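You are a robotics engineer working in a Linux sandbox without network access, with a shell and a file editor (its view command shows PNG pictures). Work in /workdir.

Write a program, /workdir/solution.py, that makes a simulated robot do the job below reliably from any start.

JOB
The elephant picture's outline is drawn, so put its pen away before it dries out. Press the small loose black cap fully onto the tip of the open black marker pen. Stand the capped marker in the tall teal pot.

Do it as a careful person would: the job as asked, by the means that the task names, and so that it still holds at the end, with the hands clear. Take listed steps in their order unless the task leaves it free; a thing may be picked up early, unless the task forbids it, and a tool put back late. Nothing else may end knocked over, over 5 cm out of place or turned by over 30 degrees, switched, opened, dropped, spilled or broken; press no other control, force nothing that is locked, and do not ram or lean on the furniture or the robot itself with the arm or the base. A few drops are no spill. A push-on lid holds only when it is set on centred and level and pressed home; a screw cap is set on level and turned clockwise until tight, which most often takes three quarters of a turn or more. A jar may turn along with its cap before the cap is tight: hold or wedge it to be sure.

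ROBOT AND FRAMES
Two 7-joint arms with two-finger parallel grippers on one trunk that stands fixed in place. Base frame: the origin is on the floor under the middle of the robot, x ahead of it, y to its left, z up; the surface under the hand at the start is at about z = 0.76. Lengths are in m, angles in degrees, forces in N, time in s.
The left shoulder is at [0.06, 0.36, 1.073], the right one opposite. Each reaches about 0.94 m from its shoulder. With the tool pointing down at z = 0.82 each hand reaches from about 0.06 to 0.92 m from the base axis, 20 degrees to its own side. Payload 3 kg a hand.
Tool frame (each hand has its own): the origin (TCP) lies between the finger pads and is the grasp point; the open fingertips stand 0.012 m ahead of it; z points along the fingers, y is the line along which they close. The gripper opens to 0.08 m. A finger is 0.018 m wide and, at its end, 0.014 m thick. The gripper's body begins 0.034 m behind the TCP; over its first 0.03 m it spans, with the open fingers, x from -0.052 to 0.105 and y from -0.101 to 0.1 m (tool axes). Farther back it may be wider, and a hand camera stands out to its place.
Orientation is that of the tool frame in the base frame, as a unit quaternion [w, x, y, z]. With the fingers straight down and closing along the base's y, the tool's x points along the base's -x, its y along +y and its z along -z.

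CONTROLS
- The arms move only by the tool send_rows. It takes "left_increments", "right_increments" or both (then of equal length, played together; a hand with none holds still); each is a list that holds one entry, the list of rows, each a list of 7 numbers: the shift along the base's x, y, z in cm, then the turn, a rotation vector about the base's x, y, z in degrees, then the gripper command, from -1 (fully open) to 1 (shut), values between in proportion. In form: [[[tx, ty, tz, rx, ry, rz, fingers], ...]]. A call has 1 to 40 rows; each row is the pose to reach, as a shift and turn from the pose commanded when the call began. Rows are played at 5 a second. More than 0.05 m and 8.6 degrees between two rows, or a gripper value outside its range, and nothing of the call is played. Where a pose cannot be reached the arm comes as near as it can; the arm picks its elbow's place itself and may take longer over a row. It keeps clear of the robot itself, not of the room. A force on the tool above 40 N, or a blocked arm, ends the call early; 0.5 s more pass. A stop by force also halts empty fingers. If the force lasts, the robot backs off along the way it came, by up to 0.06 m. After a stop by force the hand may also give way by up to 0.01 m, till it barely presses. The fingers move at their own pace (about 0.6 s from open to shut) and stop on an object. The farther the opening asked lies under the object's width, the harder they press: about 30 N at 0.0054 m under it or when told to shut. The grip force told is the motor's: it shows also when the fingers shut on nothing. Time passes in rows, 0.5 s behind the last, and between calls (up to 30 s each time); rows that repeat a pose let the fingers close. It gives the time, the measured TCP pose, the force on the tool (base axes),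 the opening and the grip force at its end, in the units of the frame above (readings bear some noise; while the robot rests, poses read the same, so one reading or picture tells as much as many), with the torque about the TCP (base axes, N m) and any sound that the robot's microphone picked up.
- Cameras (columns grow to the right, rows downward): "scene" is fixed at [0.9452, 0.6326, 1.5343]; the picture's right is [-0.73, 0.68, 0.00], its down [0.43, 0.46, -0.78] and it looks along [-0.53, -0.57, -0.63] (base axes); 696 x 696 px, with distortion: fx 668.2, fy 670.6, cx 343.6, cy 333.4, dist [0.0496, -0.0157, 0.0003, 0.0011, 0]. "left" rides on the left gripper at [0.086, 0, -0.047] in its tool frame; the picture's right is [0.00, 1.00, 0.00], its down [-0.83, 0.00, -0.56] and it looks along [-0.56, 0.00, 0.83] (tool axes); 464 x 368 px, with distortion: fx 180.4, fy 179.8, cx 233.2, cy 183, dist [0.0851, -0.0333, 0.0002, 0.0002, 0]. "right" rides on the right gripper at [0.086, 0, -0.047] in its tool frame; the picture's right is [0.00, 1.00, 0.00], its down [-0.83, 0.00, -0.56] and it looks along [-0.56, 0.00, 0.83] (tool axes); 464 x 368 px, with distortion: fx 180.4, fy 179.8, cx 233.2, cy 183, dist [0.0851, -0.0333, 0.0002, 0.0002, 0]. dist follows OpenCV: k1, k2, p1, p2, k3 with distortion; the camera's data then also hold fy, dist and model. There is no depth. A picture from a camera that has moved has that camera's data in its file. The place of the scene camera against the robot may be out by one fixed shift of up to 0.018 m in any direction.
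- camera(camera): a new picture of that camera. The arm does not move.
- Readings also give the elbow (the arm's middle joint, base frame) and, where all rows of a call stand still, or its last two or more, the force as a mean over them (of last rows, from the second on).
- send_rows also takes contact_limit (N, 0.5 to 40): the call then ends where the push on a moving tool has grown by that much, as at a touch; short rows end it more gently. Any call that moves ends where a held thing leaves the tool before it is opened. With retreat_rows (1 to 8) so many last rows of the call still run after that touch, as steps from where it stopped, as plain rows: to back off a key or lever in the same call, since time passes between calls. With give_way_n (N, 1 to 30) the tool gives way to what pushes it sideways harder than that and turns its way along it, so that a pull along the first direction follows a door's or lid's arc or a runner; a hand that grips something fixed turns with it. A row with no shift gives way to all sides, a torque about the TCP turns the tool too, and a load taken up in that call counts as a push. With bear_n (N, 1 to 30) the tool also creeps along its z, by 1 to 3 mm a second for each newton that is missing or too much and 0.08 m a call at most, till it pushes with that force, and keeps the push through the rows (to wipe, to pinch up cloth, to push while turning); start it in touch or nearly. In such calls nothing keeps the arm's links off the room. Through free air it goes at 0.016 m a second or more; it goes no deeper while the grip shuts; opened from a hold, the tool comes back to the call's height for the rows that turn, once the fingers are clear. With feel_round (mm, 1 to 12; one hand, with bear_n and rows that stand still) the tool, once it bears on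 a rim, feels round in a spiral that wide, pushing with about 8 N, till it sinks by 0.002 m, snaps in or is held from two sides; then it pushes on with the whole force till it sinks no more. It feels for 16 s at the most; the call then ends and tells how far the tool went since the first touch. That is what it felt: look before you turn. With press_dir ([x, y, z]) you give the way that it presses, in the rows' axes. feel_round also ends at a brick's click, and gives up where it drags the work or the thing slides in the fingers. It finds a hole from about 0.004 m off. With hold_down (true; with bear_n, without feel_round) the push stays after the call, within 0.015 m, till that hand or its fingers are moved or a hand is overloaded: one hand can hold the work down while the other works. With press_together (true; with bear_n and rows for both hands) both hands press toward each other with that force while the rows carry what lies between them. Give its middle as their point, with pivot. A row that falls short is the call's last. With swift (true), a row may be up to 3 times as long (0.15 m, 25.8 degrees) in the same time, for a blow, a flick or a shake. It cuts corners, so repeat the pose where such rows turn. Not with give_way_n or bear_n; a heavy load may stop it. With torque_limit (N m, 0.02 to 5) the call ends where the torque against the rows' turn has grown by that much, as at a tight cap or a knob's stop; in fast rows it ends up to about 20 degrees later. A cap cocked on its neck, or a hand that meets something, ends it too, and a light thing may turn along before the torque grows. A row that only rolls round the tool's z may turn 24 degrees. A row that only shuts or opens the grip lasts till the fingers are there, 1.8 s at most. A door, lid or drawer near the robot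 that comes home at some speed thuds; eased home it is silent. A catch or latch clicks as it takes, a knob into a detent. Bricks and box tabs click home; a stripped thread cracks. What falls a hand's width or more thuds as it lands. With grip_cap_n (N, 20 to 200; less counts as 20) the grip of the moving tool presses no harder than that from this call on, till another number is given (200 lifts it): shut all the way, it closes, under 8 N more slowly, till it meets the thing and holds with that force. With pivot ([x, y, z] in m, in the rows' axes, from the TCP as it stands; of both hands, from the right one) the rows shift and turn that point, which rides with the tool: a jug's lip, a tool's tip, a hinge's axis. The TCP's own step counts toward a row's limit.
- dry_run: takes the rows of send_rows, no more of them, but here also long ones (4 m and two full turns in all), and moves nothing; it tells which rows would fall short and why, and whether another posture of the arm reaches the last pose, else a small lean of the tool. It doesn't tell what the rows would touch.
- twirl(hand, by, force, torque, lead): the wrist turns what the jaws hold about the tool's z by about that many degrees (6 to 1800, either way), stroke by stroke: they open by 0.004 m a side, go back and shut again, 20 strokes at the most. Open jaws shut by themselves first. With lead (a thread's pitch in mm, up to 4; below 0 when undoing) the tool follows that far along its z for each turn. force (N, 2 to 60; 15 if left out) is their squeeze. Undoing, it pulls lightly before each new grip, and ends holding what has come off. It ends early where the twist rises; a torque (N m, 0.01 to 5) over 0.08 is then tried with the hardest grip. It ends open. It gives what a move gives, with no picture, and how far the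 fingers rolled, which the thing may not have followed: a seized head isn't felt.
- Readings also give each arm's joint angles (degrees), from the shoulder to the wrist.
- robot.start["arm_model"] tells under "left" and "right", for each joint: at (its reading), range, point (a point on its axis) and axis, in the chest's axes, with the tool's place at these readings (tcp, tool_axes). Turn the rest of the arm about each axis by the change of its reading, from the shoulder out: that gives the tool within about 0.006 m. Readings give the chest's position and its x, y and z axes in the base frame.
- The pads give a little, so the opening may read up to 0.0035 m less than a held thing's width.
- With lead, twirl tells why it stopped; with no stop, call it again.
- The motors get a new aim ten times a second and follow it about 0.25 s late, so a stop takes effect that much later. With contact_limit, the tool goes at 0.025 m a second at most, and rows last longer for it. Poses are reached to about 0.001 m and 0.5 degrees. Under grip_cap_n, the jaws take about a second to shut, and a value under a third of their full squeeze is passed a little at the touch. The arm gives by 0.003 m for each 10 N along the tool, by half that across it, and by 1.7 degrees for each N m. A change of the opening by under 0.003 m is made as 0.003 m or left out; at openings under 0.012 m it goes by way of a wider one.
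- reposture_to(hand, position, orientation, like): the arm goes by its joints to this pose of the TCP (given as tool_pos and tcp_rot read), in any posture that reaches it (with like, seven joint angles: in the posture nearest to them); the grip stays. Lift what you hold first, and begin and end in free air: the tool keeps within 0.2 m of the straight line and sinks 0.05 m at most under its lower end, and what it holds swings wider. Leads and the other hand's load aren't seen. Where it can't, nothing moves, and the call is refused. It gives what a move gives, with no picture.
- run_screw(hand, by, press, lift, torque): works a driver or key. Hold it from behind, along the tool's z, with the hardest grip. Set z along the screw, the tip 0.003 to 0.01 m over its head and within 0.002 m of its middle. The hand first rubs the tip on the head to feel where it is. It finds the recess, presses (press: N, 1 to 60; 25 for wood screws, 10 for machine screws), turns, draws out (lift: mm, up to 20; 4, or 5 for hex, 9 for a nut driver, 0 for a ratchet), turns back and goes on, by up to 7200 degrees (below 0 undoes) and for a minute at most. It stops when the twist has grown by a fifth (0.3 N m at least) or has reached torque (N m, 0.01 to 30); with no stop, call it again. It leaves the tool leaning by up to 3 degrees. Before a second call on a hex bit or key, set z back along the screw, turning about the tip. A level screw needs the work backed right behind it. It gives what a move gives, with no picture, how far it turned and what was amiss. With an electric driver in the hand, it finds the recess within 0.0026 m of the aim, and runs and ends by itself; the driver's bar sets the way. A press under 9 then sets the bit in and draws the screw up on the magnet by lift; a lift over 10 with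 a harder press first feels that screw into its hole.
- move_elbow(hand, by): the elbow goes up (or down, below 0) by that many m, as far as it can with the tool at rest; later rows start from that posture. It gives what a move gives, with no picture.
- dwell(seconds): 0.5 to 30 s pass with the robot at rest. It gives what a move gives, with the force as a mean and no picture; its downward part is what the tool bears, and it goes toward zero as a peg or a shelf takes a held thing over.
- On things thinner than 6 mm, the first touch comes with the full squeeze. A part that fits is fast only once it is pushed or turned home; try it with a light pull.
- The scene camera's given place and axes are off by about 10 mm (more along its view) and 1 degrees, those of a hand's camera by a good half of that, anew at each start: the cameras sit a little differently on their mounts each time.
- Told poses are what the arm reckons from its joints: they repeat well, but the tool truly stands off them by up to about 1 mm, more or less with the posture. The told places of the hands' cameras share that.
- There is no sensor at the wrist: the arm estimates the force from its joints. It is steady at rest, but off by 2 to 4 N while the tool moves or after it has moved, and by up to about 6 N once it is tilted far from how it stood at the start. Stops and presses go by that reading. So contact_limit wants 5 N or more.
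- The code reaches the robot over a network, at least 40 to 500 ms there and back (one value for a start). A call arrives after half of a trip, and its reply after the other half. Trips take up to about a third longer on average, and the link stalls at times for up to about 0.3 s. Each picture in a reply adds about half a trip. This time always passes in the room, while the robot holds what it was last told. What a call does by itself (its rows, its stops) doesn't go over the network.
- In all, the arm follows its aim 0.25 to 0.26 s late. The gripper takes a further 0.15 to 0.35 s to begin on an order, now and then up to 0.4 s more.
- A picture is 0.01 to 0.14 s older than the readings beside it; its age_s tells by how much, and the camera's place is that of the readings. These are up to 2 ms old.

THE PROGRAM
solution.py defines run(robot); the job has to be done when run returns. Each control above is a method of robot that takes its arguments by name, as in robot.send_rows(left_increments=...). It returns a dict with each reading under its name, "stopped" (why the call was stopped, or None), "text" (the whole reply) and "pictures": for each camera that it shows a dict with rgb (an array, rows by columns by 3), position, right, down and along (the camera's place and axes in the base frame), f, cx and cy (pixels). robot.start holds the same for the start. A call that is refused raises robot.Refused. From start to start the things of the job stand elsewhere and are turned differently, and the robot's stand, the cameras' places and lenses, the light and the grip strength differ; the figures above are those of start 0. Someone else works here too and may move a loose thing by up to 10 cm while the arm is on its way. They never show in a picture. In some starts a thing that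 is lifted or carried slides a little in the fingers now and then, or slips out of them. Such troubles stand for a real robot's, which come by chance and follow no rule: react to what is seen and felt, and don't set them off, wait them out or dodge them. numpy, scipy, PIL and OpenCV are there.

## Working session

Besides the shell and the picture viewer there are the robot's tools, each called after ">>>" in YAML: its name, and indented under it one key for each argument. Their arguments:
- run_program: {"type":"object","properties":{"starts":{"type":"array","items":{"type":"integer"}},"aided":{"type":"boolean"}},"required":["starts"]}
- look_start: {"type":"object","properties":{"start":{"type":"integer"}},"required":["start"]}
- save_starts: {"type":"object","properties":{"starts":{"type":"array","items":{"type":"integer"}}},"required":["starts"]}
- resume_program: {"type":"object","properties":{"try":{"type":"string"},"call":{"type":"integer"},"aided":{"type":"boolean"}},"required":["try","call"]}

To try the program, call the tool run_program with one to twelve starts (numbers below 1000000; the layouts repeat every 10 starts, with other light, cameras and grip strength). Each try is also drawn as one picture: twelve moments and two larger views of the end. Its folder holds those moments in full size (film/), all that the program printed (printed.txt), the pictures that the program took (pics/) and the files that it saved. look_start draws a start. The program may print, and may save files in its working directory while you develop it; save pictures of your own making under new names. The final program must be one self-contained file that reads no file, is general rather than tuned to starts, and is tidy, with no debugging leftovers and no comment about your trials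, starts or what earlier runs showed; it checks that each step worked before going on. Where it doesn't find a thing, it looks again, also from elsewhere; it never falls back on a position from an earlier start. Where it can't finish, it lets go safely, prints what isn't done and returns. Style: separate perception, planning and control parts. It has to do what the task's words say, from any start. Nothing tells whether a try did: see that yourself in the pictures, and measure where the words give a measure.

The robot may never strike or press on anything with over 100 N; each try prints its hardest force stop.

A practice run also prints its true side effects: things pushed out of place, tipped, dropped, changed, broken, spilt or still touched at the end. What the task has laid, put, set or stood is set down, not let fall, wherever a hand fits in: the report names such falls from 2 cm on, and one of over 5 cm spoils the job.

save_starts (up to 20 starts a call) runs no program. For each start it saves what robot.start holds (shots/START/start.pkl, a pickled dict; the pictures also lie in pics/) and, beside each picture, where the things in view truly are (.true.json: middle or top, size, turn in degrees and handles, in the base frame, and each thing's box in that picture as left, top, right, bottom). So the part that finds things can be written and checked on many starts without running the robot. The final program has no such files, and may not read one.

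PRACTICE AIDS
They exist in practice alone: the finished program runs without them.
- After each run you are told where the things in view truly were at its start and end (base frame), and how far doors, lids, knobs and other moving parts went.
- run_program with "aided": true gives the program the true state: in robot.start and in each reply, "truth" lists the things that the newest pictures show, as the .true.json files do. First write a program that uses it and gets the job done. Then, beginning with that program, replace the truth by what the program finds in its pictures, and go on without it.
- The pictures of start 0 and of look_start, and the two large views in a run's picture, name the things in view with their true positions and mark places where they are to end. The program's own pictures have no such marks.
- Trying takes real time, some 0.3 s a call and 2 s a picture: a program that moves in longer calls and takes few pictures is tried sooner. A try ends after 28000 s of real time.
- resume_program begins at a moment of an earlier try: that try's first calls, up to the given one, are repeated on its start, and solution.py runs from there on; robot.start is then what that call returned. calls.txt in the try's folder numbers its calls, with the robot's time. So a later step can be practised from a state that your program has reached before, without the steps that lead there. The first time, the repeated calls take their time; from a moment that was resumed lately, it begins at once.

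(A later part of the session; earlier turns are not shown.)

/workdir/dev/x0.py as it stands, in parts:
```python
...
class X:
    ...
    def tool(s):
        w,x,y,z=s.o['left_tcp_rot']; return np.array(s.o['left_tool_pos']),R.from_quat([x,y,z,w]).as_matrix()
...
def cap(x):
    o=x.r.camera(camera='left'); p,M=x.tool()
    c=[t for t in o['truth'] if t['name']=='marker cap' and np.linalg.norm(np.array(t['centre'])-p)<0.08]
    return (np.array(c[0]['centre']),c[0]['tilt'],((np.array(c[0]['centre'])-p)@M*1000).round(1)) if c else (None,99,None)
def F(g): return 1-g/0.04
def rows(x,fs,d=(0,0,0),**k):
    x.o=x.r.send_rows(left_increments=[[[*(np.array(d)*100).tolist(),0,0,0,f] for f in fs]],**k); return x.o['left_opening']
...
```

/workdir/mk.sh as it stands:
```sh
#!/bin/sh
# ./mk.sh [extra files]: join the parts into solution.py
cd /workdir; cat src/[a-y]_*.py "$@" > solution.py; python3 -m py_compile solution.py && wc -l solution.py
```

```bash
cd /workdir; sed -n 420,561p src/f_job.py; cat src/z_dev.py; cat dev/sum.sh; cat solution.py | tail -40
```

```text
        body.move(hand, pose.shifted(0.035 * UP))
        there = pose.shifted(goal - self.pot)
        self.check_pot(hand)
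        if body.touch(hand, pose):
            raise Setback("the fingers met the pot's rim")
        if self.pot_home is None:
            self.pot_home = self.pot
        try:
            body.fingers(hand, 0)
            body.move(hand, pose.shifted(8 * MM * UP), step=4 * MM)
            body.touch(hand, there.shifted(8 * MM * UP), limit=8)
            body.touch(hand, body.aim[hand].at_height(pose.p[2]), step=2 * MM)
        finally:
            self.pot = self.pot + at_height(body.pose(hand).p - pose.p, 0)
            body.fingers(hand, 0.036)
            body.rise(hand, pose.p[2] + 0.08)
        self.check_pot(hand)

    def put_pot_back(self):
        if self.pot_home is not None and length(self.pot - self.pot_home) > 15 * MM:
            self.carry_pot(self.pot_home)
            if length(self.pot - self.pot_home) > 15 * MM:
                raise Setback("the pot is not back in its place")
        self.pot_home = None

    def stand_in_pot(self):
        """Lower the marker onto the pot's floor, lean it toward the wall and let go."""
        body = self.body
        self.measure_marker()
        self.locate_pot()
        hold = body.held[CAP_HAND]
        body.move(CAP_HAND, pot_pose(hold, self.pot, POT_RIM + 0.02), step=0.02)
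        self.check_pot(CAP_HAND)
        if body.touch(CAP_HAND, pot_pose(hold, self.pot, TABLE + 0.03)):
            raise Setback("the marker met something above the pot's floor")
        self.check_pot(CAP_HAND)
        if not body.touch(CAP_HAND, pot_pose(hold, self.pot, TABLE - 0.01), 2 * MM, 5):
            raise Setback("the marker did not reach the pot's floor")
        foot, tool = body.load(CAP_HAND).point(MARKER.stations[0]), body.aim[CAP_HAND]
        lean = 14 * unit(at_height(tool.R[:, 1], 0))
        body.move(CAP_HAND, turned_about(tool, foot, lean).shifted(MM * UP), 8 * MM)
        body.release(CAP_HAND, 0.04)
        body.dropped.append(hold.moved(tool))
        body.rise(CAP_HAND, POT_RIM + 0.09)
        self.check_release(hold)

    def check_release(self, hold):
        """Feel whether the marker has come up with the fingers; if so, have it taken off them."""
        body = self.body
        view = body.look(CAP_HAND)
        if body.grip(CAP_HAND, hold, WIDTHS[MARKER]):
            body.dropped.clear()
            self.peel_off(clinging_side(view, hold))
            raise Setback("the marker clung to a finger")

    def check_marker(self):
        """Look into the pot from several sides; returns whether the marker stands in it."""
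        views = []
        for pose in viewpoints(CAP_HAND, self.pot, POT_RIM + 0.09):
            views.append(self.look_out(CAP_HAND, pose))
            if len(views) > 1 and stands_in_pot(views, self.pot):
                return True
        return False

    # ------------------------------------------------------------ the whole job

    def next_step(self):
        """Do what comes next, going by what the hands hold."""
        body = self.body
        self.put_pot_back()
        if self.capped and body.heard("pop"):
            self.capped = False
            raise GiveUp("the cap has come off again")
        if self.capped and body.held[CAP_HAND] and body.held[CAP_HAND].upright:
            body.dropped.clear()
            self.stand_in_pot()
            return
        self.part()
        while body.dropped:
            rod = body.dropped[-1]
            self.leads[MARKER if self.capped else rod.shape] = [rod.centre]
            near_pot = distance_to_pot(rod.centre, self.pot) < 0.1
            self.potted = self.capped and near_pot and not body.held[PEN_HAND] and self.check_marker()
            body.dropped.remove(rod)
            if self.potted:
                return
        for hand in HANDS:
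            if body.held[hand] and not ready_to_join(hand, body.held[hand]):
                self.empty(hand)
        if not body.held[PEN_HAND]:
            self.fetch(MARKER if self.capped else PEN)
        elif self.capped:
            self.hand_over()
        elif not body.held[CAP_HAND]:
            self.fetch(CAP)
        else:
            self.join()

    def do(self):
        self.survey()
        for _ in range(MOST_STEPS):
            try:
                self.next_step()
            except Setback as setback:
                self.note(setback)
            if self.potted:
                return
        raise GiveUp("the steps did not lead to the end")

    def let_go(self, hand):
        """Put down what the hand holds: on a clear spot, or else straight below."""
        body = self.body
        try:
            self.empty(hand)
        except (Setback, GiveUp):
            if body.held[hand]:
                body.touch(hand, body.aim[hand].at_height(TABLE + FINGERTIP))
                body.release(hand, 0.036)

    def clear(self, hand):
        self.body.travel(hand, rest_pose(hand, self.body.held[hand], self.pot))

    def withdraw(self):
        """Put down whatever is still held, and take the hands clear."""
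        steps = [self.part, self.put_pot_back]
        steps += [partial(step, hand) for hand in HANDS for step in (self.let_go, self.clear)]
        for step in steps:
            try:
                step()
            except (Setback, GiveUp) as trouble:
                print(f"While taking the hands clear: {trouble}.")


def run(robot):
    job = Job(robot)
    try:
        job.do()
        print("Done: the capped marker stands in the teal pot.")
    except (GiveUp, Setback) as trouble:
        left = "the marker is not in the pot" if job.capped else "the marker is not capped or put away"
        print(f"Not done: {left}, because {trouble}.")
    job.withdraw()


# ---- development wrapper (not in the final file)
import pickle, traceback
np.set_printoptions(precision=1, suppress=True, linewidth=200)
_LOG = []; _TXT = open('dev.txt', 'w')
def _p(*a): print(*a, file=_TXT, flush=True)
def _h(r): return r and f"{r.shape.name} {r.centre*1000} ax {np.degrees(r.axis)}"
def _wrap(cls, name, after=None):
    f = getattr(cls, name)
    def g(self, *a, **k):
        b = self.body
        _p(f"[{b.reading['t']}] > {name}", *[x.name if isinstance(x, Shape) else (x*1000 if isinstance(x, np.ndarray) else x) for x in a if isinstance(x, (str, Shape, np.ndarray))])
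        try: r = f(self, *a, **k)
        except Exception as e:
            _p(f"[{b.reading['t']}] ! {name}: {e}"); raise
        if after: _p(f"[{b.reading['t']}] < {name}", after(self, r))
        return r
    setattr(cls, name, g)
def _st(s, r):
    b = s.body; ax = b.load(PEN_HAND).axis
    return f"{r} depth {s.depth()*1000:.1f} F {b.force('left')@ax:.1f} {b.force('right')@ax:.1f} grip {b.reading['left_grasp_force']} {b.reading['right_grasp_force']}"
_wrap(Job, 'survey', lambda s, r: (s.pot, {k.name: np.array(v)*1000 for k, v in s.leads.items()}, [(c.mount.p-c.told_mount.p)*1000 for c in s.body.cameras.values()]).__repr__().replace('\n', '').replace('array', '').replace('  ', ''))
_wrap(Job, 'inspect', lambda s, r: _h(r))
_wrap(Job, 'pick', lambda s, r: [(_h(s.body.held[h]), s.body.opening(h)) for h in HANDS if s.body.held[h]])
_wrap(Job, 'gauge', lambda s, r: [_h(s.body.held[h]) for h in HANDS])
_wrap(Job, 'slide_on', _st); _wrap(Job, 'press', _st); _wrap(Job, 'relax', _st)
_wrap(Job, 'measure_marker', lambda s, r: _h(s.body.held['left']))
_wrap(Job, 'locate_pot', lambda s, r: s.pot*1000)
_wrap(Job, 'carry_pot', lambda s, r: s.pot*1000)
for _n in ('meet', 'stand_in_pot', 'pass_on', 'hand_over'): _wrap(Job, _n)
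_wrap(Job, 'hover', lambda s, r: (r[0], _h(r[2]), 'yaw', round(azimuth_of(r[1].R[:, 0]))))
_wrap(Job, 'check_marker', lambda s, r: r)
_ip = stands_in_pot
def stands_in_pot(views, pot):
    r = _ip(views, pot); _p('   in_pot', len(views), r); return r
_fp = find_pot
def find_pot(view, near, radius):
    r = _fp(view, near, radius)
    if r[0] > 0.2 or radius < 0.3: _p('   pot', round(r[0], 2), r[1][:2] * 1000)
    return r
import os; _p(os.getcwd())
_fh = fit_held
def fit_held(views, tool, hold, span, **k):
    r = _fh(views, tool, hold, span, **k); _p('   fit_held', _h(hold), '->', _h(r[0]), round(r[1], 2))
    _LOG.append(dict(kind='held', n=[v.n for v in views], tool=(tool.p, tool.R), hold=(hold.shape.name, hold.centre, hold.axis), span=span, out=(r[0].centre, r[0].axis))); return r
_look = Body.look
def _l(self, name):
    class R:
        def camera(_, camera):
            o = rob.camera(camera=camera); _.o = o; return o
    rob = self.robot; self.robot = r = R()
    try: v = _look(self, name)
    finally: self.robot = rob
    v.n = len(_LOG)
    _LOG.append(dict(kind='pic', cam=name, t=self.reading['t'], pic=r.o['pictures'][name], truth=r.o.get('truth'), camera=(v.camera.p, v.camera.R), tool=v.tool and (v.tool.p, v.tool.R), opening=v.opening, who=[f.name for f in traceback.extract_stack()[-9:-1] if f.name not in ('g', '<listcomp>')]))
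    return v
Body.look = _l
_pl = Body._play
def _play2(self, paths, options):
    try: return _pl(self, paths, options)
    finally:
        o = self.reading; x = [l[:110] for l in o['text'].split('\n') if 'heard' in l or 'out of reach' in l]
        if any(f.name == 'press' for f in traceback.extract_stack()) and self.held['right']: _p('   push', round(float(self.force('left') @ self.load('right').axis), 1), round(float(self.force('right') @ self.load('right').axis), 1))
        if o['stopped'] or x or 'bear_n' in options: _p('   call', o['t'], list(paths), options.keys(), (o['stopped'] or '')[:90], x, [self.pose(h).p*1000 for h in paths])
Body._play = _play2
_run = run
def run(robot):
    try: _run(robot)
    finally: pickle.dump(_LOG, open('log.pkl', 'wb'))
_note = Job.note
def _n2(self, s): _p('   NOTE', s); return _note(self, s)
Job.note = _n2
#!/bin/sh
# short view of runs' logs
for d in "$@"; do echo "== $d"; grep -E "! |fit_held|< slide_on|< press|< relax|bear_n|in_pot |heard|FAULT|NOTE|< inspect None" runs/$d/dev.txt | sed -e 's/dict_keys//; s/array//g; s/  */ /g' | cut -c1-170; done
    def tool(s):
        w,x,y,z=s.o['left_tcp_rot']; return np.array(s.o['left_tool_pos']),R.from_quat([x,y,z,w]).as_matrix()
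    def st(s,tag):
        o=s.r.camera(camera='left'); p,M=s.tool()
        print(tag,[(t['name'][:10],t['centre'],t['tilt'],(((np.array(t['centre'])-p)@M)*1000).round().tolist()) for t in o['truth'] if t['name'] in('marker pen','brush pot') or t['name']=='marker cap' and t['centre'][2]>0.8])
    def go(s,d,f=0.0,n=3,rot=(0,0,0),**k):
        rows=[[*(np.array(d)*100*(i+1)/n).tolist(),*(np.array(rot)*(i+1)/n).tolist(),f] for i in range(n)]
        s.o=o=s.r.send_rows(left_increments=[rows],**k); print('  ',o['left_tool_pos'],o['left_opening'],o['left_ft_force'],o['left_wrist_torque'],(o['stopped'] or '')[:60]); return o
def cap(x):
    o=x.r.camera(camera='left'); p,M=x.tool()
    c=[t for t in o['truth'] if t['name']=='marker cap' and np.linalg.norm(np.array(t['centre'])-p)<0.08]
    return (np.array(c[0]['centre']),c[0]['tilt'],((np.array(c[0]['centre'])-p)@M*1000).round(1)) if c else (None,99,None)
def F(g): return 1-g/0.04
def rows(x,fs,d=(0,0,0),**k):
    x.o=x.r.send_rows(left_increments=[[[*(np.array(d)*100).tolist(),0,0,0,f] for f in fs]],**k); return x.o['left_opening']
def tgo(x,d=(0,0,0),rot=(0,0,0),g=None,n=3,about=(0,0,0),**k):
    p,M=x.tool(); d=M@np.array(d)*1e-3; rot=M@np.array(rot,float); a=M@np.array(about)*1e-3
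    g0=x.o['left_opening']; g=g0 if g is None else g
    rs=[]
    for i in range(n):
        t=(i+1)/n; sh=d*t+a-R.from_rotvec(rot*t,degrees=True).apply(a)
        rs.append([*(sh*100).tolist(),*(rot*t).tolist(),F(g)])
    x.o=o=x.r.send_rows(left_increments=[rs+rs[-1:]],**k)
    c=cap(x); print(np.round(np.array(o['left_ft_force'])@M,1),np.round(np.array(o['left_wrist_torque'])@M,2),o['left_opening'],o['right_opening'],c[1:],(o['stopped'] or '')[:40],[l for l in o['text'].split('\n') if 'heard' in l])
def run(robot):
    x=X(robot); rng=np.random.default_rng(2)
    def rep(): return (x.o['left_opening'],x.o['left_grasp_force'],(x.o['stopped'] or '')[:20])
    for method in ('gap9','gap9','gap8','gap7','cap20','cap20'):
        c,tilt,rel=cap(x)
        p,M=x.tool(); goal=c+M@np.array([0,0,-8.3])*1e-3
        rows(x,[F(.036)]*2,goal-p,grip_cap_n=200); out=[]
        if method=='cap20': f=1; rows(x,[1]*6,grip_cap_n=20)
        else: f=F(int(method[3:])*1e-3); rows(x,[f]*3)
        out.append(rep())
        rows(x,[f]*2,(0,0,0.005)); out.append(rep())
        rows(x,[1]*3,grip_cap_n=200); out.append(rep())
        rows(x,[1]*3); out.append(rep())
        print(method,out,cap(x)[1:])
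        rows(x,[1]*2,(0,0,-0.0045))
        rows(x,[F(.036)]*2)
```

```bash
cd /workdir; cat src/d_plan.py; cat src/z_fault.py
```

```text
# ======================================================================== planning

SIDE = {"left": 1, "right": -1}
SHOULDERS = {hand: np.array([0.06, 0.36 * SIDE[hand], 1.073]) for hand in HANDS}
MID_TWIST = {"left": -45.0, "right": 45.0}      # middle of the last joint's range
STRETCH = (0.24, 0.712)                         # least and most, from shoulder to wrist
FINGERTIP = 12.2 * MM                           # ahead of the TCP
TRAVEL = TABLE + 0.16                           # TCP height that clears the pot
HOME_DEPTH = 33.5 * MM                          # of the pen's tip in the closed cap
PEN_GRIP = -22 * MM                             # stations of the TCP for the join
CAP_GRIP = -9 * MM
PEN_IN_HAND = Rod(PEN, -PEN_GRIP * TOOL_X + 3 * MM * TOOL_Z, TOOL_X)
CAP_IN_HAND = Rod(CAP, -CAP_GRIP * TOOL_Z, TOOL_Z)


def taker(shape):
    """The hand that brings a rod to the join."""
    return CAP_HAND if shape is CAP else PEN_HAND


def marker_of(part):
    """The capped marker to which a pen or a cap in its place belongs."""
    if part.shape is CAP:
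        return Rod(MARKER, part.point(CAP.front - HOME_DEPTH + PEN.front), -part.axis)
    return Rod(MARKER, part.centre, part.axis)


def other(hand):
    return "left" if hand == "right" else "right"


def outward(hand, point):
    return unit(at_height(point - SHOULDERS[hand], 0))


def tool_down(point, x):
    return Pose(np.array(point, float), frame(-UP, x))


def tilt_and_yaw(pose):
    tilt = swing(-UP, pose.R[:, 2])
    return tilt, azimuth_of(turn(-tilt) @ pose.R[:, 0])


def twist_of(hand, pose):
    """The tool's turn from where its x points back to the shoulder, within the joint's range."""
    twist = tilt_and_yaw(pose)[1] - azimuth_of(-outward(hand, pose.p))
    return (twist - MID_TWIST[hand] + 180) % 360 - 180 + MID_TWIST[hand]


def stretch(hand, pose):
    """Distance from the shoulder to the wrist."""
    z = pose.R[:, 2]
    flange = pose.p - 0.21 * z - SHOULDERS[hand]
    along = flange @ z
    return np.hypot(along, length(flange - along * z) - 0.088)


def reachable(hand, pose):
    near_trunk = pose.p[0] < 0.25
    near_other_arm = pose.p[1] * SIDE[hand] < -0.18
    twisted = abs(twist_of(hand, pose) - MID_TWIST[hand]) > 152
    return (STRETCH[0] < stretch(hand, pose) < STRETCH[1]
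            and not (near_trunk or near_other_arm or twisted))


def path(hand, start, goal, count):
    """Poses along a straight line that turn the way round which the wrist allows."""
    (tilt, yaw), (goal_tilt, _) = tilt_and_yaw(start), tilt_and_yaw(goal)
    sweep = (twist_of(hand, goal) - twist_of(hand, start)
             + azimuth_of(outward(hand, goal.p)) - azimuth_of(outward(hand, start.p)))
    return [Pose(start.p + t * (goal.p - start.p),
                 turn(tilt + t * (goal_tilt - tilt)) @ frame(-UP, heading(yaw + t * sweep)))
            for t in np.linspace(0, 1, count + 1)[1:]]


def rows_needed(hand, start, goal, step):
    poses = [start] + path(hand, start, goal, 24)
    angle = max(length(rotvec_of(b.R @ a.R.T)) for a, b in zip(poses, poses[1:])) * 24
    return max(1, int(np.ceil(length(goal.p - start.p) / step)), int(np.ceil(angle / 7.5)))


def overhang(hold):
    """How much farther a held rod reaches past the fingers than TRAVEL allows for."""
    if hold is None:
        return 0.0
    return max(hold.ends[:, 2].max() - 0.035, 0)


def rest_pose(hand, hold, pot, busy=()):
    """Where a hand waits, well aside from any busy points; with a load, low and not over the pot."""
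    side, least = SIDE[hand], 0.42 if hold is None else 0.35
    y = side * (0.48 if any(point[1] * side > least - 0.3 for point in busy) else least)
    if hold is None:
        return tool_down([0.52, y, TABLE + 0.26], -TOOL_X)
    poses = [tool_down([x, y, TRAVEL + overhang(hold)], -TOOL_X) for x in (0.54, 0.68)]
    return max(poses, key=lambda pose: min(pot_gap(pose, pot), 0.1))


def lookouts():
    """Hands and poses from which, one after another, the whole table is seen."""
    spots = [(0.42, 0.2), (0.50, -0.18), (0.66, -0.1), (0.62, 0.25), (0.62, -0.42),
             (0.36, -0.12), (0.38, -0.45), (0.45, 0.48), (0.72, 0.1)]
    return [("left" if y > 0 else "right", tool_down([x, y, TABLE + 0.29], -TOOL_X))
            for x, y in spots]


def viewpoints(hand, point, height):
    """Poses from which the hand's camera sees a point obliquely, each from another side."""
    poses = []
    for side in (-35, 35, 0, -80, 80):
        back = turn(side * UP) @ -outward(hand, point)
        pose = tool_down(at_height(point + 0.025 * back, height), back)
        now = stretch(hand, pose)
        shift = np.clip(now, STRETCH[0] + 0.03, STRETCH[1] - 0.012) - now
        pose = pose.shifted(shift * outward(hand, pose.p))
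        if abs(shift) < 0.12 and reachable(hand, pose):
            poses.append(pose)
    return poses


def pot_gap(pose, pot):
    """Level distance between the pot's wall and the body of a hand that points down."""
    if pot is None:
        return 1.0
    x, y, _ = pose.inverse().apply(at_height(pot, pose.p[2]))
    palm = np.hypot(max(abs(x) - 0.04, 0), max(abs(y) - 0.105, 0))
    camera = np.hypot(max(abs(x - 0.027) - 0.08, 0), max(abs(y) - 0.025, 0))
    return min(palm, camera) - POT_RADIUS


def patch(pose, xs, ys):
    """Table points under a tool, on a grid given in mm along its level x and y."""
    x = unit(at_height(pose.R[:, 0], 0))
    grid = np.array(list(product(xs, ys))) * MM
    return at_height(pose.p, TABLE) + grid[:, :1] * x + grid[:, 1:] * np.cross(UP, x)


def failures_near(hand, pose, failed):
    """How often the hand has had no luck at about this pose."""
    return sum(hand == who and length((pose.p - old.p)[:2]) < 0.05
               and np.trace(pose.R.T @ old.R) > 2.85 for who, old in failed)


def ready_to_join(hand, hold):
    """Whether a rod is held so that the two hands can meet without touching."""
    grip = -hold.centre @ hold.axis
    if hold.shape is CAP:
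        aligned = min(angle_between(hold.axis, way) for way in (TOOL_Z, TOOL_X)) < 18
        return hand == CAP_HAND and aligned and -19 * MM < grip < -3 * MM
    front = hold.point(PEN.front)
    camera = np.array([[0.105, 0, -0.034], [0.105, 0, -0.064]])
    overhang = np.max((camera - front) @ hold.axis)
    aligned = angle_between(hold.axis, TOOL_X) < 14
    return hand == PEN_HAND and aligned and overhang < 22 * MM and grip > -40 * MM


def grasp_poses(rod):
    """Ways to take a rod off the table, as (tool pose, cost)."""
    if rod.upright:
        point = max(rod.ends, key=lambda end: end[2]) - (CAP.front + CAP_GRIP) * UP
        for yaw, lean in product(range(0, 360, 15), (0, -15, -25)):
            axes = frame(-UP, heading(yaw)) @ turn(lean * TOOL_Y)
            on_clip = 0 if rod.clip is None else abs(axes[:, 1] @ rod.clip)
            yield Pose(point, axes), abs(lean) / 50 + 0.3 * on_clip
        return
    stations = [CAP_GRIP, 0] if rod.shape is CAP else np.array([-22, -27, -8, 4, 16, 38, -45]) * MM
    for station, sign, lean in product(stations, (1, -1), (0, 12, -15)):
        axes = frame(-UP, sign * rod.axis) @ turn(-lean * TOOL_Y)
        drop = FINGERTIP * np.cos(np.radians(lean)) + 8 * MM * abs(np.sin(np.radians(lean)))
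        point = at_height(rod.point(station), rod.centre[2] - max(rod.shape.radii) + drop)
        yield Pose(point, axes), abs(lean) / 50 + abs(station) + 0.03 * (sign < 0)


def grasp_options(rod, pot):
    """The ways to take a rod that are within reach and clear of the pot, as (hand, pose, cost)."""
    options = []
    for (pose, cost), hand in product(grasp_poses(rod), HANDS):
        gap = 1.0 if pose.p[2] > POT_RIM + 0.02 else pot_gap(pose, pot)
        if reachable(hand, pose) and gap > 8 * MM:
            options.append((hand, pose, cost + 10 * max(0.03 - gap, 0)))
    return options


def plan_grasp(rod, views, pot, failed, tolerance):
    """The best hand and pose to take a rod with: fit for the join if there is room for that."""
    options = grasp_options(rod, pot)
    if not options:
        return None
    sides = np.r_[np.arange(-40, -9, 4), np.arange(12, 41, 4)]
    crowding = clutter(views, np.array([patch(pose, range(-10, 11, 5), sides)
                                        for _, pose, _ in options]), rod)
    costs = []
    for (hand, pose, cost), crowd in zip(options, crowding):
        hold = rod.moved(pose.inverse())
        final = ready_to_join(hand, hold) and pose.R[2, 2] < -0.99 and crowd < tolerance
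        own_hand = CAP_HAND if rod.upright else taker(rod.shape)
        costs.append(cost + 2 * crowd - 2 * final + 0.8 * (hand != own_hand)
                     + 0.7 * failures_near(hand, pose, failed) ** 2
                     + abs(twist_of(hand, pose) - 0.5 * MID_TWIST[hand]) / 2000)
    return options[int(np.argmin(costs))][:2]


def turned_about(pose, point, rotvec):
    rotation = turn(rotvec)
    return Pose(point + rotation @ (pose.p - point), rotation @ pose.R)


def follow(pose, old, new):
    """The pose moved along the table as the rod was."""
    yaw = 0 if new.upright else azimuth_of(new.axis) - azimuth_of(old.axis)
    return turned_about(pose, old.centre, yaw * UP).shifted(at_height(new.centre - old.centre, 0))


def holding_pose(hold, rod, tool_side, world_side):
    """The tool pose that brings a held rod to a place, with a tool direction toward one side."""
    axes = frame(rod.axis, world_side) @ frame(hold.axis, tool_side).T
    return Pose(rod.centre - axes @ hold.centre, axes)


def set_down_at(hand, hold, tool, spot):
    """The pose that puts a held rod on a spot, so that its own hand can take it well, and the rod.

    What points along the fingers and cannot stand is leant over until it sinks onto its side.
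    """
    shape = hold.shape
    if shape is CAP and hold.axis[2] > 0.7:
        rod = Rod(shape, at_height(spot, resting_height(shape, True)), -UP)
        return holding_pose(hold, rod, TOOL_X, tool.R[:, 0]), rod
    rod = Rod(shape, at_height(spot, resting_height(shape, False)), -outward(taker(shape), spot))
    if not hold.upright:
        return holding_pose(hold, rod, TOOL_Z, -UP), rod
    sideways = turn(-2 * MID_TWIST[hand] * UP) @ -outward(hand, spot)
    axes = frame(-UP, sideways) @ turn((40 if shape is CAP else 65) * TOOL_Y)
    slope = axes @ hold.axis
    centre = rod.centre + abs(slope[2] * shape.stations[0]) * UP
    return Pose(centre - axes @ hold.centre, axes), Rod(shape, rod.centre, unit(at_height(slope, 0)))


def plan_set_down(hand, hold, tool, views, pots, failed):
    """A pose that puts a held rod on a clear spot, and the rod as it will then be."""
    options = []
    for spot in level_grid([0.58, 0.0], 0.36, 0.02, TABLE).reshape(-1, 3):
        if not 0.48 < spot[0] < 0.78:
            continue
        pose, rod = set_down_at(hand, hold, tool, spot)
        next_pose = tool_down(rod.point(PEN_GRIP - 0.025), rod.axis)
        if rod.upright:
            next_pose = tool_down(rod.centre, -outward(CAP_HAND, spot))
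        if (reachable(hand, pose) and reachable(taker(rod.shape), next_pose)
                and all(pot_gap(*pair) > 0.03 for pair in product((pose, next_pose), pots))):
            options.append((pose, rod))
    if not options:
        return None
    now, half = hold.moved(tool), 40 if hold.shape is CAP else 85
    patches = np.array([patch(tool_down(rod.centre, -TOOL_X if rod.upright else rod.axis),
                              range(-half, half + 1, 5), range(-50, 51, 5)) for _, rod in options])
    costs = [length((rod.centre - now.centre)[:2]) + 0.5 * failures_near(hand, pose, failed)
             for pose, rod in options]
    return options[int(np.argmin(8 * clutter(views, patches, now) + costs))]


def plan_pot_place(pot, rod, views):
    """A clear place for the pot that leaves room for a hand round a rod that lies beside it."""
    along_rod = np.linspace(*rod.ends, 8)
    least = min(distance_to_pot(along_rod, pot), 0.06)
    places = [place for place in level_grid(pot, 0.2, 0.02, POT_RIM).reshape(-1, 3)
              if min(pot[0] - MM, 0.42) < place[0] < 0.7 and abs(place[1]) < max(abs(pot[1]), 0.36)
              and distance_to_pot(rod.centre, place) > 0.17
              and distance_to_pot(along_rod, np.linspace(pot, place, 8)[1:, None]) > least]
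    if not places:
        return None
    grid = range(-40, 41, 5)
    patches = np.array([np.concatenate([patch(tool_down(point, TOOL_X), grid, grid)
                                        for point in (place, (pot + place) / 2)]) for place in places])
    crowding = clutter(views, patches, rod, Rod(POT, pot, UP))
    return places[int(np.argmin(4 * crowding + np.linalg.norm(places - pot, axis=1)))]


def plan_pot_grip(pot, goal):
    """The hand and the pose that pinch the pot's wall and can carry it to the goal."""
    options = []
    for hand, yaw, side in product(HANDS, range(0, 360, 30), (-1, 1)):
        pose = tool_down(pot - 8 * MM * UP, heading(yaw))
        pose = pose.shifted(side * (POT_RADIUS - MM) * pose.R[:, 1])
        if reachable(hand, pose) and reachable(hand, pose.shifted(goal - pot)):
            options.append((stretch(hand, pose) + abs(twist_of(hand, pose)) / 200, hand, pose))
    return min(options, key=lambda option: option[0])[1:] if options else None


@dataclass
class Meeting:
    """Where the pen's tip is held for the join, and how the pen points."""
    tip: np.ndarray
    axis: np.ndarray

    @property
    def below(self):
        return frame(self.axis, -UP)[:, 0]

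    @property
    def beside(self):
        return np.cross(self.below, self.axis)

    def pen_pose(self, hold):
        rod = Rod(hold.shape, self.tip - PEN.front * self.axis, self.axis)
        return holding_pose(hold, rod, TOOL_Z, self.below)

    def cap_pose(self, hold, pen, depth):
        """The pose that holds the cap on the pen's axis, with the tip this deep in it."""
        rod = Rod(CAP, pen.point(PEN.front - depth + CAP.front), -pen.axis)
        return holding_pose(hold, rod, TOOL_Y, -self.below)


def plan_meetings(pen, cap, pot):
    """Meetings for these holds, best first: within easy reach, the pot neither below nor in view."""
    spots = ((0.58, -0.05), (0.60, -0.16), (0.62, 0.04), (0.66, -0.07), (0.68, -0.17))
    meetings = [Meeting(np.array([x, y, TABLE + 0.2]), heading(azimuth, 50))
                for azimuth in (135, 115, 155) for x, y in spots]

    def cost(rank):
        meeting = meetings[rank]
        pen_pose = meeting.pen_pose(pen)
        cap_pose = meeting.cap_pose(cap, pen.moved(pen_pose), HOME_DEPTH)
        strain = max(stretch(PEN_HAND, pen_pose), stretch(CAP_HAND, cap_pose)) - STRETCH[1]
        sight = unit(meeting.below + 0.25 * meeting.beside - 0.12 * meeting.axis)
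        background = meeting.tip + np.outer(np.linspace(0.1, 0.2, 5), sight / -sight[2])
        approach = meeting.tip + np.outer(np.linspace(0, 0.12, 5), meeting.axis)
        return (0.03 * rank + 30 * max(strain + 0.04, 0)
                + 30 * max(0.09 - distance_to_pot(background, pot), 0)
                + 5 * max(0.17 - distance_to_pot(approach, pot), 0))

    return [meetings[rank] for rank in sorted(range(len(meetings)), key=cost)]


def pot_pose(hold, pot, height):
    """The pose that holds the marker upright over the pot's middle, its rear end at this height."""
    rod = Rod(MARKER, at_height(pot, height - MARKER.stations[0]), UP)
    return holding_pose(hold, rod, TOOL_X, turn(-40 * UP) @ -outward(CAP_HAND, pot))



# ---- fault injection (development only): start = 900000 + 1000 * fault + n
_START = int(os.getcwd().split('start')[-1]); _F = _START // 1000 - 900 if _START >= 900000 else 0
_done = set()
def _once(k):
    if k in _done: return False
    _done.add(k); _p('   FAULT', k); return True
def _drop(job, hand):
    b = job.body; h = b.held[hand]; b.held[hand] = None
    b.fingers(hand, 0.03); b.fingers(hand, 0); b.held[hand] = h; b._check_loads()
def _after(name, fn):
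    f = getattr(Job, name)
    def g(self, *a, **k):
        r = f(self, *a, **k); r2 = fn(self, r); return r if r2 is None else r2
    setattr(Job, name, g)
def _holds(job, hand, shape): return job.body.held[hand] and job.body.held[hand].shape is shape and ready_to_join(hand, job.body.held[hand])
if _F == 1: _after('pick', lambda j, r: _drop(j, 'left') if _holds(j, 'left', CAP) and _once('cap@lift') else None)
if _F == 2: _after('meet', lambda j, r: _drop(j, 'left') if _once('cap@meet') else None)
if _F == 3: _after('pick', lambda j, r: _drop(j, 'right') if _holds(j, 'right', PEN) and _once('pen@lift') else None)
if _F == 4: _after('meet', lambda j, r: _drop(j, 'right') if _once('pen@meet') else None)
if _F == 5: _after('measure_marker', lambda j, r: _drop(j, 'left') if _once('marker@carry') else None)
if _F == 6: _after('locate_pot', lambda j, r: _drop(j, 'left') if _once('marker@pot') else None)
if _F == 7:
    _rng = np.random.default_rng(_START)
    def _off(): return heading(_rng.uniform(0, 360)) * _rng.uniform(0.04, 0.1)
    def _f(j, r):
        if _once('moved ' + r.shape.name):
            r = Rod(r.shape, r.centre + _off(), r.axis); j.leads[r.shape] = [r.centre]; return r
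    _after('find', _f)
    def _g(j, r):
        if _once('moved pot'): j.pot = j.pot + _off()
    _after('locate_pot', _g)
if _F == 8:
    def _f(j, r):
        if _once('slide'):
            h = j.body.held['right']; j.body.held['right'] = h.moved(Pose(np.array([0.003, 0, 0]), turn([0, 4, 0])))
    _after('gauge', _f)
if _F == 9:
    def _f(j, r): _once('give up'); raise GiveUp('test')
    _after('measure_marker', _f)
if _F == 10:
    def _f(j, r):
        if _holds(j, 'left', CAP) and _once('mouth up'): j.body.held['left'] = j.body.held['left'].reversed()
    _after('pick', _f)
if _F in (11, 12):
    # put the cap (11) or the marker (12) down beside the pot, from the side that the hand fits
    def _f(j, r):
        b = j.body
        if not (b.held['left'] and _once('beside pot')): return
        _rng = np.random.default_rng(_START); d = heading(_rng.uniform(-150, 30))
        pose = tool_down(at_height(j.pot + d * (0.058 if _F == 11 else 0.075), 0.895 if _F == 11 else 0.92), -outward('left', j.pot))
        j.make_room('left'); b.travel('left', Pose(pose.p, turn(18 * np.cross(UP, d) + 10 * d) @ pose.R)); _drop(j, 'left')
    _after('pick' if _F == 11 else 'measure_marker', _f)
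```

```bash
cd /workdir; sed -n 45,60p runs/036_start230/calls.txt | cut -c1-200; echo; sed -n 35,70p runs/036_start238/calls.txt | cut -c1-200; grep -n "pick" runs/036_start238/dev.txt | cut -c1-200; cat runs/037_start230/solution.py | sed -n '/^def run/,$p'; cat runs/040_start230/solution.py | sed -n '/^def run/,$p'; cat runs/040_start230/printed.txt | tail -20 | cut -c1-250; cat runs/041_start230/printed.txt | cut -c1-250
```

```text
45 67.1 s send_rows
46 68.1 s send_rows
47 68.2 s camera
48 72.3 s send_rows
49 73.2 s send_rows
50 73.3 s camera
51 74.1 s send_rows
52 76.7 s send_rows
53 76.8 s camera
54 77.6 s send_rows
55 78.8 s send_rows
56 80.1 s send_rows
57 81.1 s send_rows
58 83.1 s send_rows
59 85.4 s send_rows
60 87.0 s send_rows

35 58.3 s send_rows
36 59.3 s send_rows
37 60.9 s send_rows
38 62.7 s send_rows
39 64.0 s send_rows
40 67.9 s send_rows
41 71.9 s send_rows
42 73.1 s send_rows
43 73.4 s camera
44 74.9 s send_rows
45 77.7 s send_rows
46 78.9 s send_rows
47 79.2 s camera
48 83.0 s send_rows
49 84.2 s send_rows
50 84.4 s camera
51 85.6 s send_rows
52 88.4 s send_rows
53 88.7 s camera
54 89.8 s send_rows
55 91.8 s send_rows
56 93.4 s send_rows
57 94.6 s send_rows
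58 97.7 s send_rows
59 101.6 s send_rows
60 104.2 s send_rows
61 105.8 s send_rows
62 106.1 s camera
63 106.5 s camera
64 108.2 s send_rows
65 109.6 s send_rows
66 112.8 s send_rows
67 122.5 s send_rows
68 123.7 s send_rows
69 127.1 s send_rows
70 128.5 s send_rows
13:[20.1] > pick right
15:[31.4] < pick [('pen [-3.6 -0.   9.2] ax [57.3  0.  -0.4]', 0.0092)]
22:[51.4] > pick right
24:[62.7] < pick [('pen [22. -0.  9.] ax [57.3  0.   0.3]', 0.0092)]
31:[84.2] > pick left
32:[93.4] < pick [('cap [-0.1  0.   8. ] ax [-0.1  0.  57.3]', 0.0113), ('pen [22. -0.  9.] ax [57.3  0.   0.3]', 0.0092)]
def run(robot):
    print(robot.start['text'][:900])
def run(robot):
    x=X(robot); rng=np.random.default_rng(2); res={}
    M_=('cap20','rising','ramp','deep','gap9')
    for i in range(250):
        method=M_[i%5]
        c,tilt,rel=cap(x)
        if tilt>5: print('fell',method,i); break
        off=rng.uniform(-1.2,1.2,2)
        p,M=x.tool(); goal=c+M@np.array([*off,-8.3 if method!='deep' else -4])*1e-3
        rows(x,[F(.036)]*2,goal-p,grip_cap_n=200)
        if method=='cap20': rows(x,[1]*6,grip_cap_n=20)
        if method=='deep': rows(x,[1]*3)
        if method=='gap9': rows(x,[F(.009)]*3)
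        if method=='ramp': rows(x,[F(g) for g in (.016,.016,.013,.010,.007,.007)])
        if method=='rising':
            x.o=x.r.send_rows(left_increments=[[[0,0,0.05*j,0,0,0,1] for j in range(1,6)]])
        s=x.o['stopped']
        res.setdefault(method,[]).append((s and (re.search(r'at (\d+) N',s) or [0,s])[1],off.round(1).tolist(),x.o['left_opening'],x.o['left_grasp_force']))
        if method=='rising': rows(x,[1],(0,0,-0.0006))
        rows(x,[F(.036)]*2)
    for m,v in res.items(): print(m,len(v),[a[:2] for a in v if a[0]],min(a[2] for a in v),max(a[2] for a in v),min(a[3] for a in v),max(a[3] for a in v))
cap20 50 [('40', [-1.1, -1.2])] 0.011 0.0114 16.5 21.2
rising 50 [('40', [1.0, 0.8]), ('40', [0.3, -0.5]), ('40', [0.5, -0.6]), ('40', [-0.4, 0.3]), ('40', [-1.1, 0.1]), ('40', [0.7, 0.3]), ('40', [-0.7, -0.7]), ('40', [0.5, -1.0])] 0.011 0.011 23.4 24.7
ramp 50 [] 0.011 0.011 16.2 17.4
deep 50 [('40', [-1.1, -0.7]), ('40', [0.8, 0.6]), ('40', [0.3, -0.9]), ('40', [0.3, -0.6]), ('40', [-1.0, 0.7])] 0.011 0.011 23.3 24.5
gap9 50 [] 0.011 0.011 16.3 17.8
gap9 [(0.0114, 21.1, ''), (0.0114, 20.6, ''), (0.0114, 20.1, ''), (0.0114, 20.7, '')] (0, array([-0.9, -0.1,  8.3]))
gap9 [(0.011, 17.4, ''), (0.011, 17.3, ''), (0.011, 16.7, ''), (0.011, 16.2, '')] (0, array([0.4, 0.3, 8.3]))
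gap8 [(0.011, 16.8, ''), (0.011, 17.1, ''), (0.011, 16.6, ''), (0.011, 16.7, '')] (0, array([-0.6, -0. ,  8.3]))
gap7 [(0.011, 17.4, ''), (0.011, 16.4, ''), (0.011, 17.2, ''), (0.011, 16.9, '')] (0, array([ 0.1, -0.1,  7.8]))
cap20 [(0.011, 17.3, ''), (0.011, 17.2, ''), (0.011, 16.2, ''), (0.011, 16.7, '')] (0, array([-0.1, -0. , 11.2]))
cap20 [(0.011, 16.6, ''), (0.011, 16.3, ''), (0.011, 16.8, ''), (0.011, 16.8, '')] (0, array([ 0.2, -0.1,  7.7]))
```

```bash
cd /workdir; cat dev/x0.py > solution.py; cat >> solution.py <<'EOF'
import re
def run(robot):
    x=X(robot); rng=np.random.default_rng(3); res={}
    for i in range(120):
        method='direct'
        c,tilt,rel=cap(x)
        if tilt>5: print('fell',method,i); break
        off=rng.uniform(-1.0,1.0,2)
        p,M=x.tool(); goal=c+M@np.array([*off,-8.3])*1e-3
        rows(x,[F(.036)]*2,goal-p)
        rows(x,[1]*3)
        s=x.o['stopped']
        if s: print(i,s[:200],x.o['left_ft_force'])
        res.setdefault(method,[]).append((s and (re.search(r'at (\d+) N',s) or [0,s])[1],off.round(1).tolist(),x.o['left_opening'],x.o['left_grasp_force']))
        rows(x,[F(.036)]*2)
    for m,v in res.items(): print(m,len(v),[a[:2] for a in v if a[0]],min(a[2] for a in v),max(a[2] for a in v),min(a[3] for a in v),max(a[3] for a in v))
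EOF
```

```text
(no output)
```

>>> resume_program:
  try: "036_start238"
  call: 54
  aided: true

```text
start 238: the program ran to its end; ended at 698 s after 480 calls; force stops 3, the hardest at 40 N; side effects: black marker is still touched; picture: runs/042_start238/film.png
truly, at the start (base frame, m): marker pen middle [0.693, -0.18, 0.765], turned 75.0 degrees; brush pot middle [0.406, 0.256, 0.81], turned 4.0 degrees; blank board middle [0.63, 0.26, 0.762], turned -97.0 degrees; blue marker pen middle [0.645, 0.38, 0.766], turned 85.0 degrees; marker cap middle [0.592, 0.384, 0.766], turned 85.0 degrees; marker cap middle [0.52, -0.139, 0.781], turned -90.0 degrees; marker cap middle [0.582, 0.41, 0.766], turned 92.0 degrees; red marker pen middle [0.635, 0.412, 0.766], turned 92.0 degrees; flat paintbrush middle [0.618, -0.404, 0.767], turned 45.0 degrees; elephant picture middle [0.681, -0.321, 0.762], turned -107.0 degrees; painting turntable middle [0.9, 0.28, 0.813], turned to 0.0 degrees (shut 0.0, open 360.0); stick-on mirror middle [0.609, 0.024, 0.762], turned -90.0 degrees; paint jar middle [0.707, -0.227, 0.779], turned -118.0 degrees; tape roll middle [0.58, -0.487, 0.763], turned 96.0 degrees; stick-on mirror middle [0.582, 0.018, 0.762], turned -90.0 degrees; paint jar lid middle [0.722, -0.277, 0.77], turned -90.0 degrees
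truly, at the end (base frame, m): marker pen middle [0.518, -0.479, 0.911], turned 90.0 degrees; brush pot middle [0.406, 0.256, 0.81], turned 4.0 degrees; marker cap middle [0.459, -0.118, 0.781], turned -82.0 degrees; tape roll middle [0.58, -0.487, 0.763], turned 96.0 degrees; stick-on mirror middle [0.591, -0.025, 0.762], turned -90.0 degrees; stick-on mirror middle [0.582, 0.018, 0.762], turned -90.0 degrees; backing card middle [0.6, 0.0, 0.76], turned -78.0 degrees; flat paintbrush middle [0.618, -0.404, 0.767], turned 45.0 degrees; stick-on mirror middle [0.618, -0.019, 0.762], turned -90.0 degrees; eraser middle [0.57, -0.6, 0.766], turned -65.0 degrees; pencil middle [0.684, -0.492, 0.763], turned -14.0 degrees; stick-on mirror middle [0.609, 0.024, 0.762], turned -90.0 degrees; mixing cup middle [0.7, -0.545, 0.776], turned -90.0 degrees; elephant picture middle [0.681, -0.321, 0.762], turned -107.0 degrees; paint jar middle [0.707, -0.227, 0.779], turned -118.0 degrees; rinsing glass middle [0.8, -0.555, 0.803], turned -90.0 degrees
truly, parts that move: painting turntable turns from 0 (shut) to 360 (open) degrees: 0 at the start, 0 to 0 on the way, 0 at the end; dryer switch slides from 0 (shut) to 16 (open) mm: -0 at the start, -0 to -0 on the way, -0 at the end
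22 stopped in row 1 (left hand): the force on the tool passed its limit at 40 N (the readings are from after the stop); the commanded pose is now the measured one [3.1, -0.1, 2.3]
39 stopped in row 2 (left hand): the force on the tool passed its limit at 40 N (the readings are from after the stop); the commanded pose is now the measured one [2.1, -0.7, 0.8]
71 stopped in row 1 (left hand): the force on the tool passed its limit at 40 N (the readings are from after the stop); the commanded pose is now the measured one [2.5, 0.1, 2.7]
direct 120 [('40', [-0.1, 0.5]), ('40', [-0.6, 0.7]), ('40', [-0.3, -0.6])] 0.011 0.011 43.4 44.7
```

```bash
cd /workdir; ./mk.sh src/z_dev.py src/z_fault.py
```

```text
1939 solution.py
```

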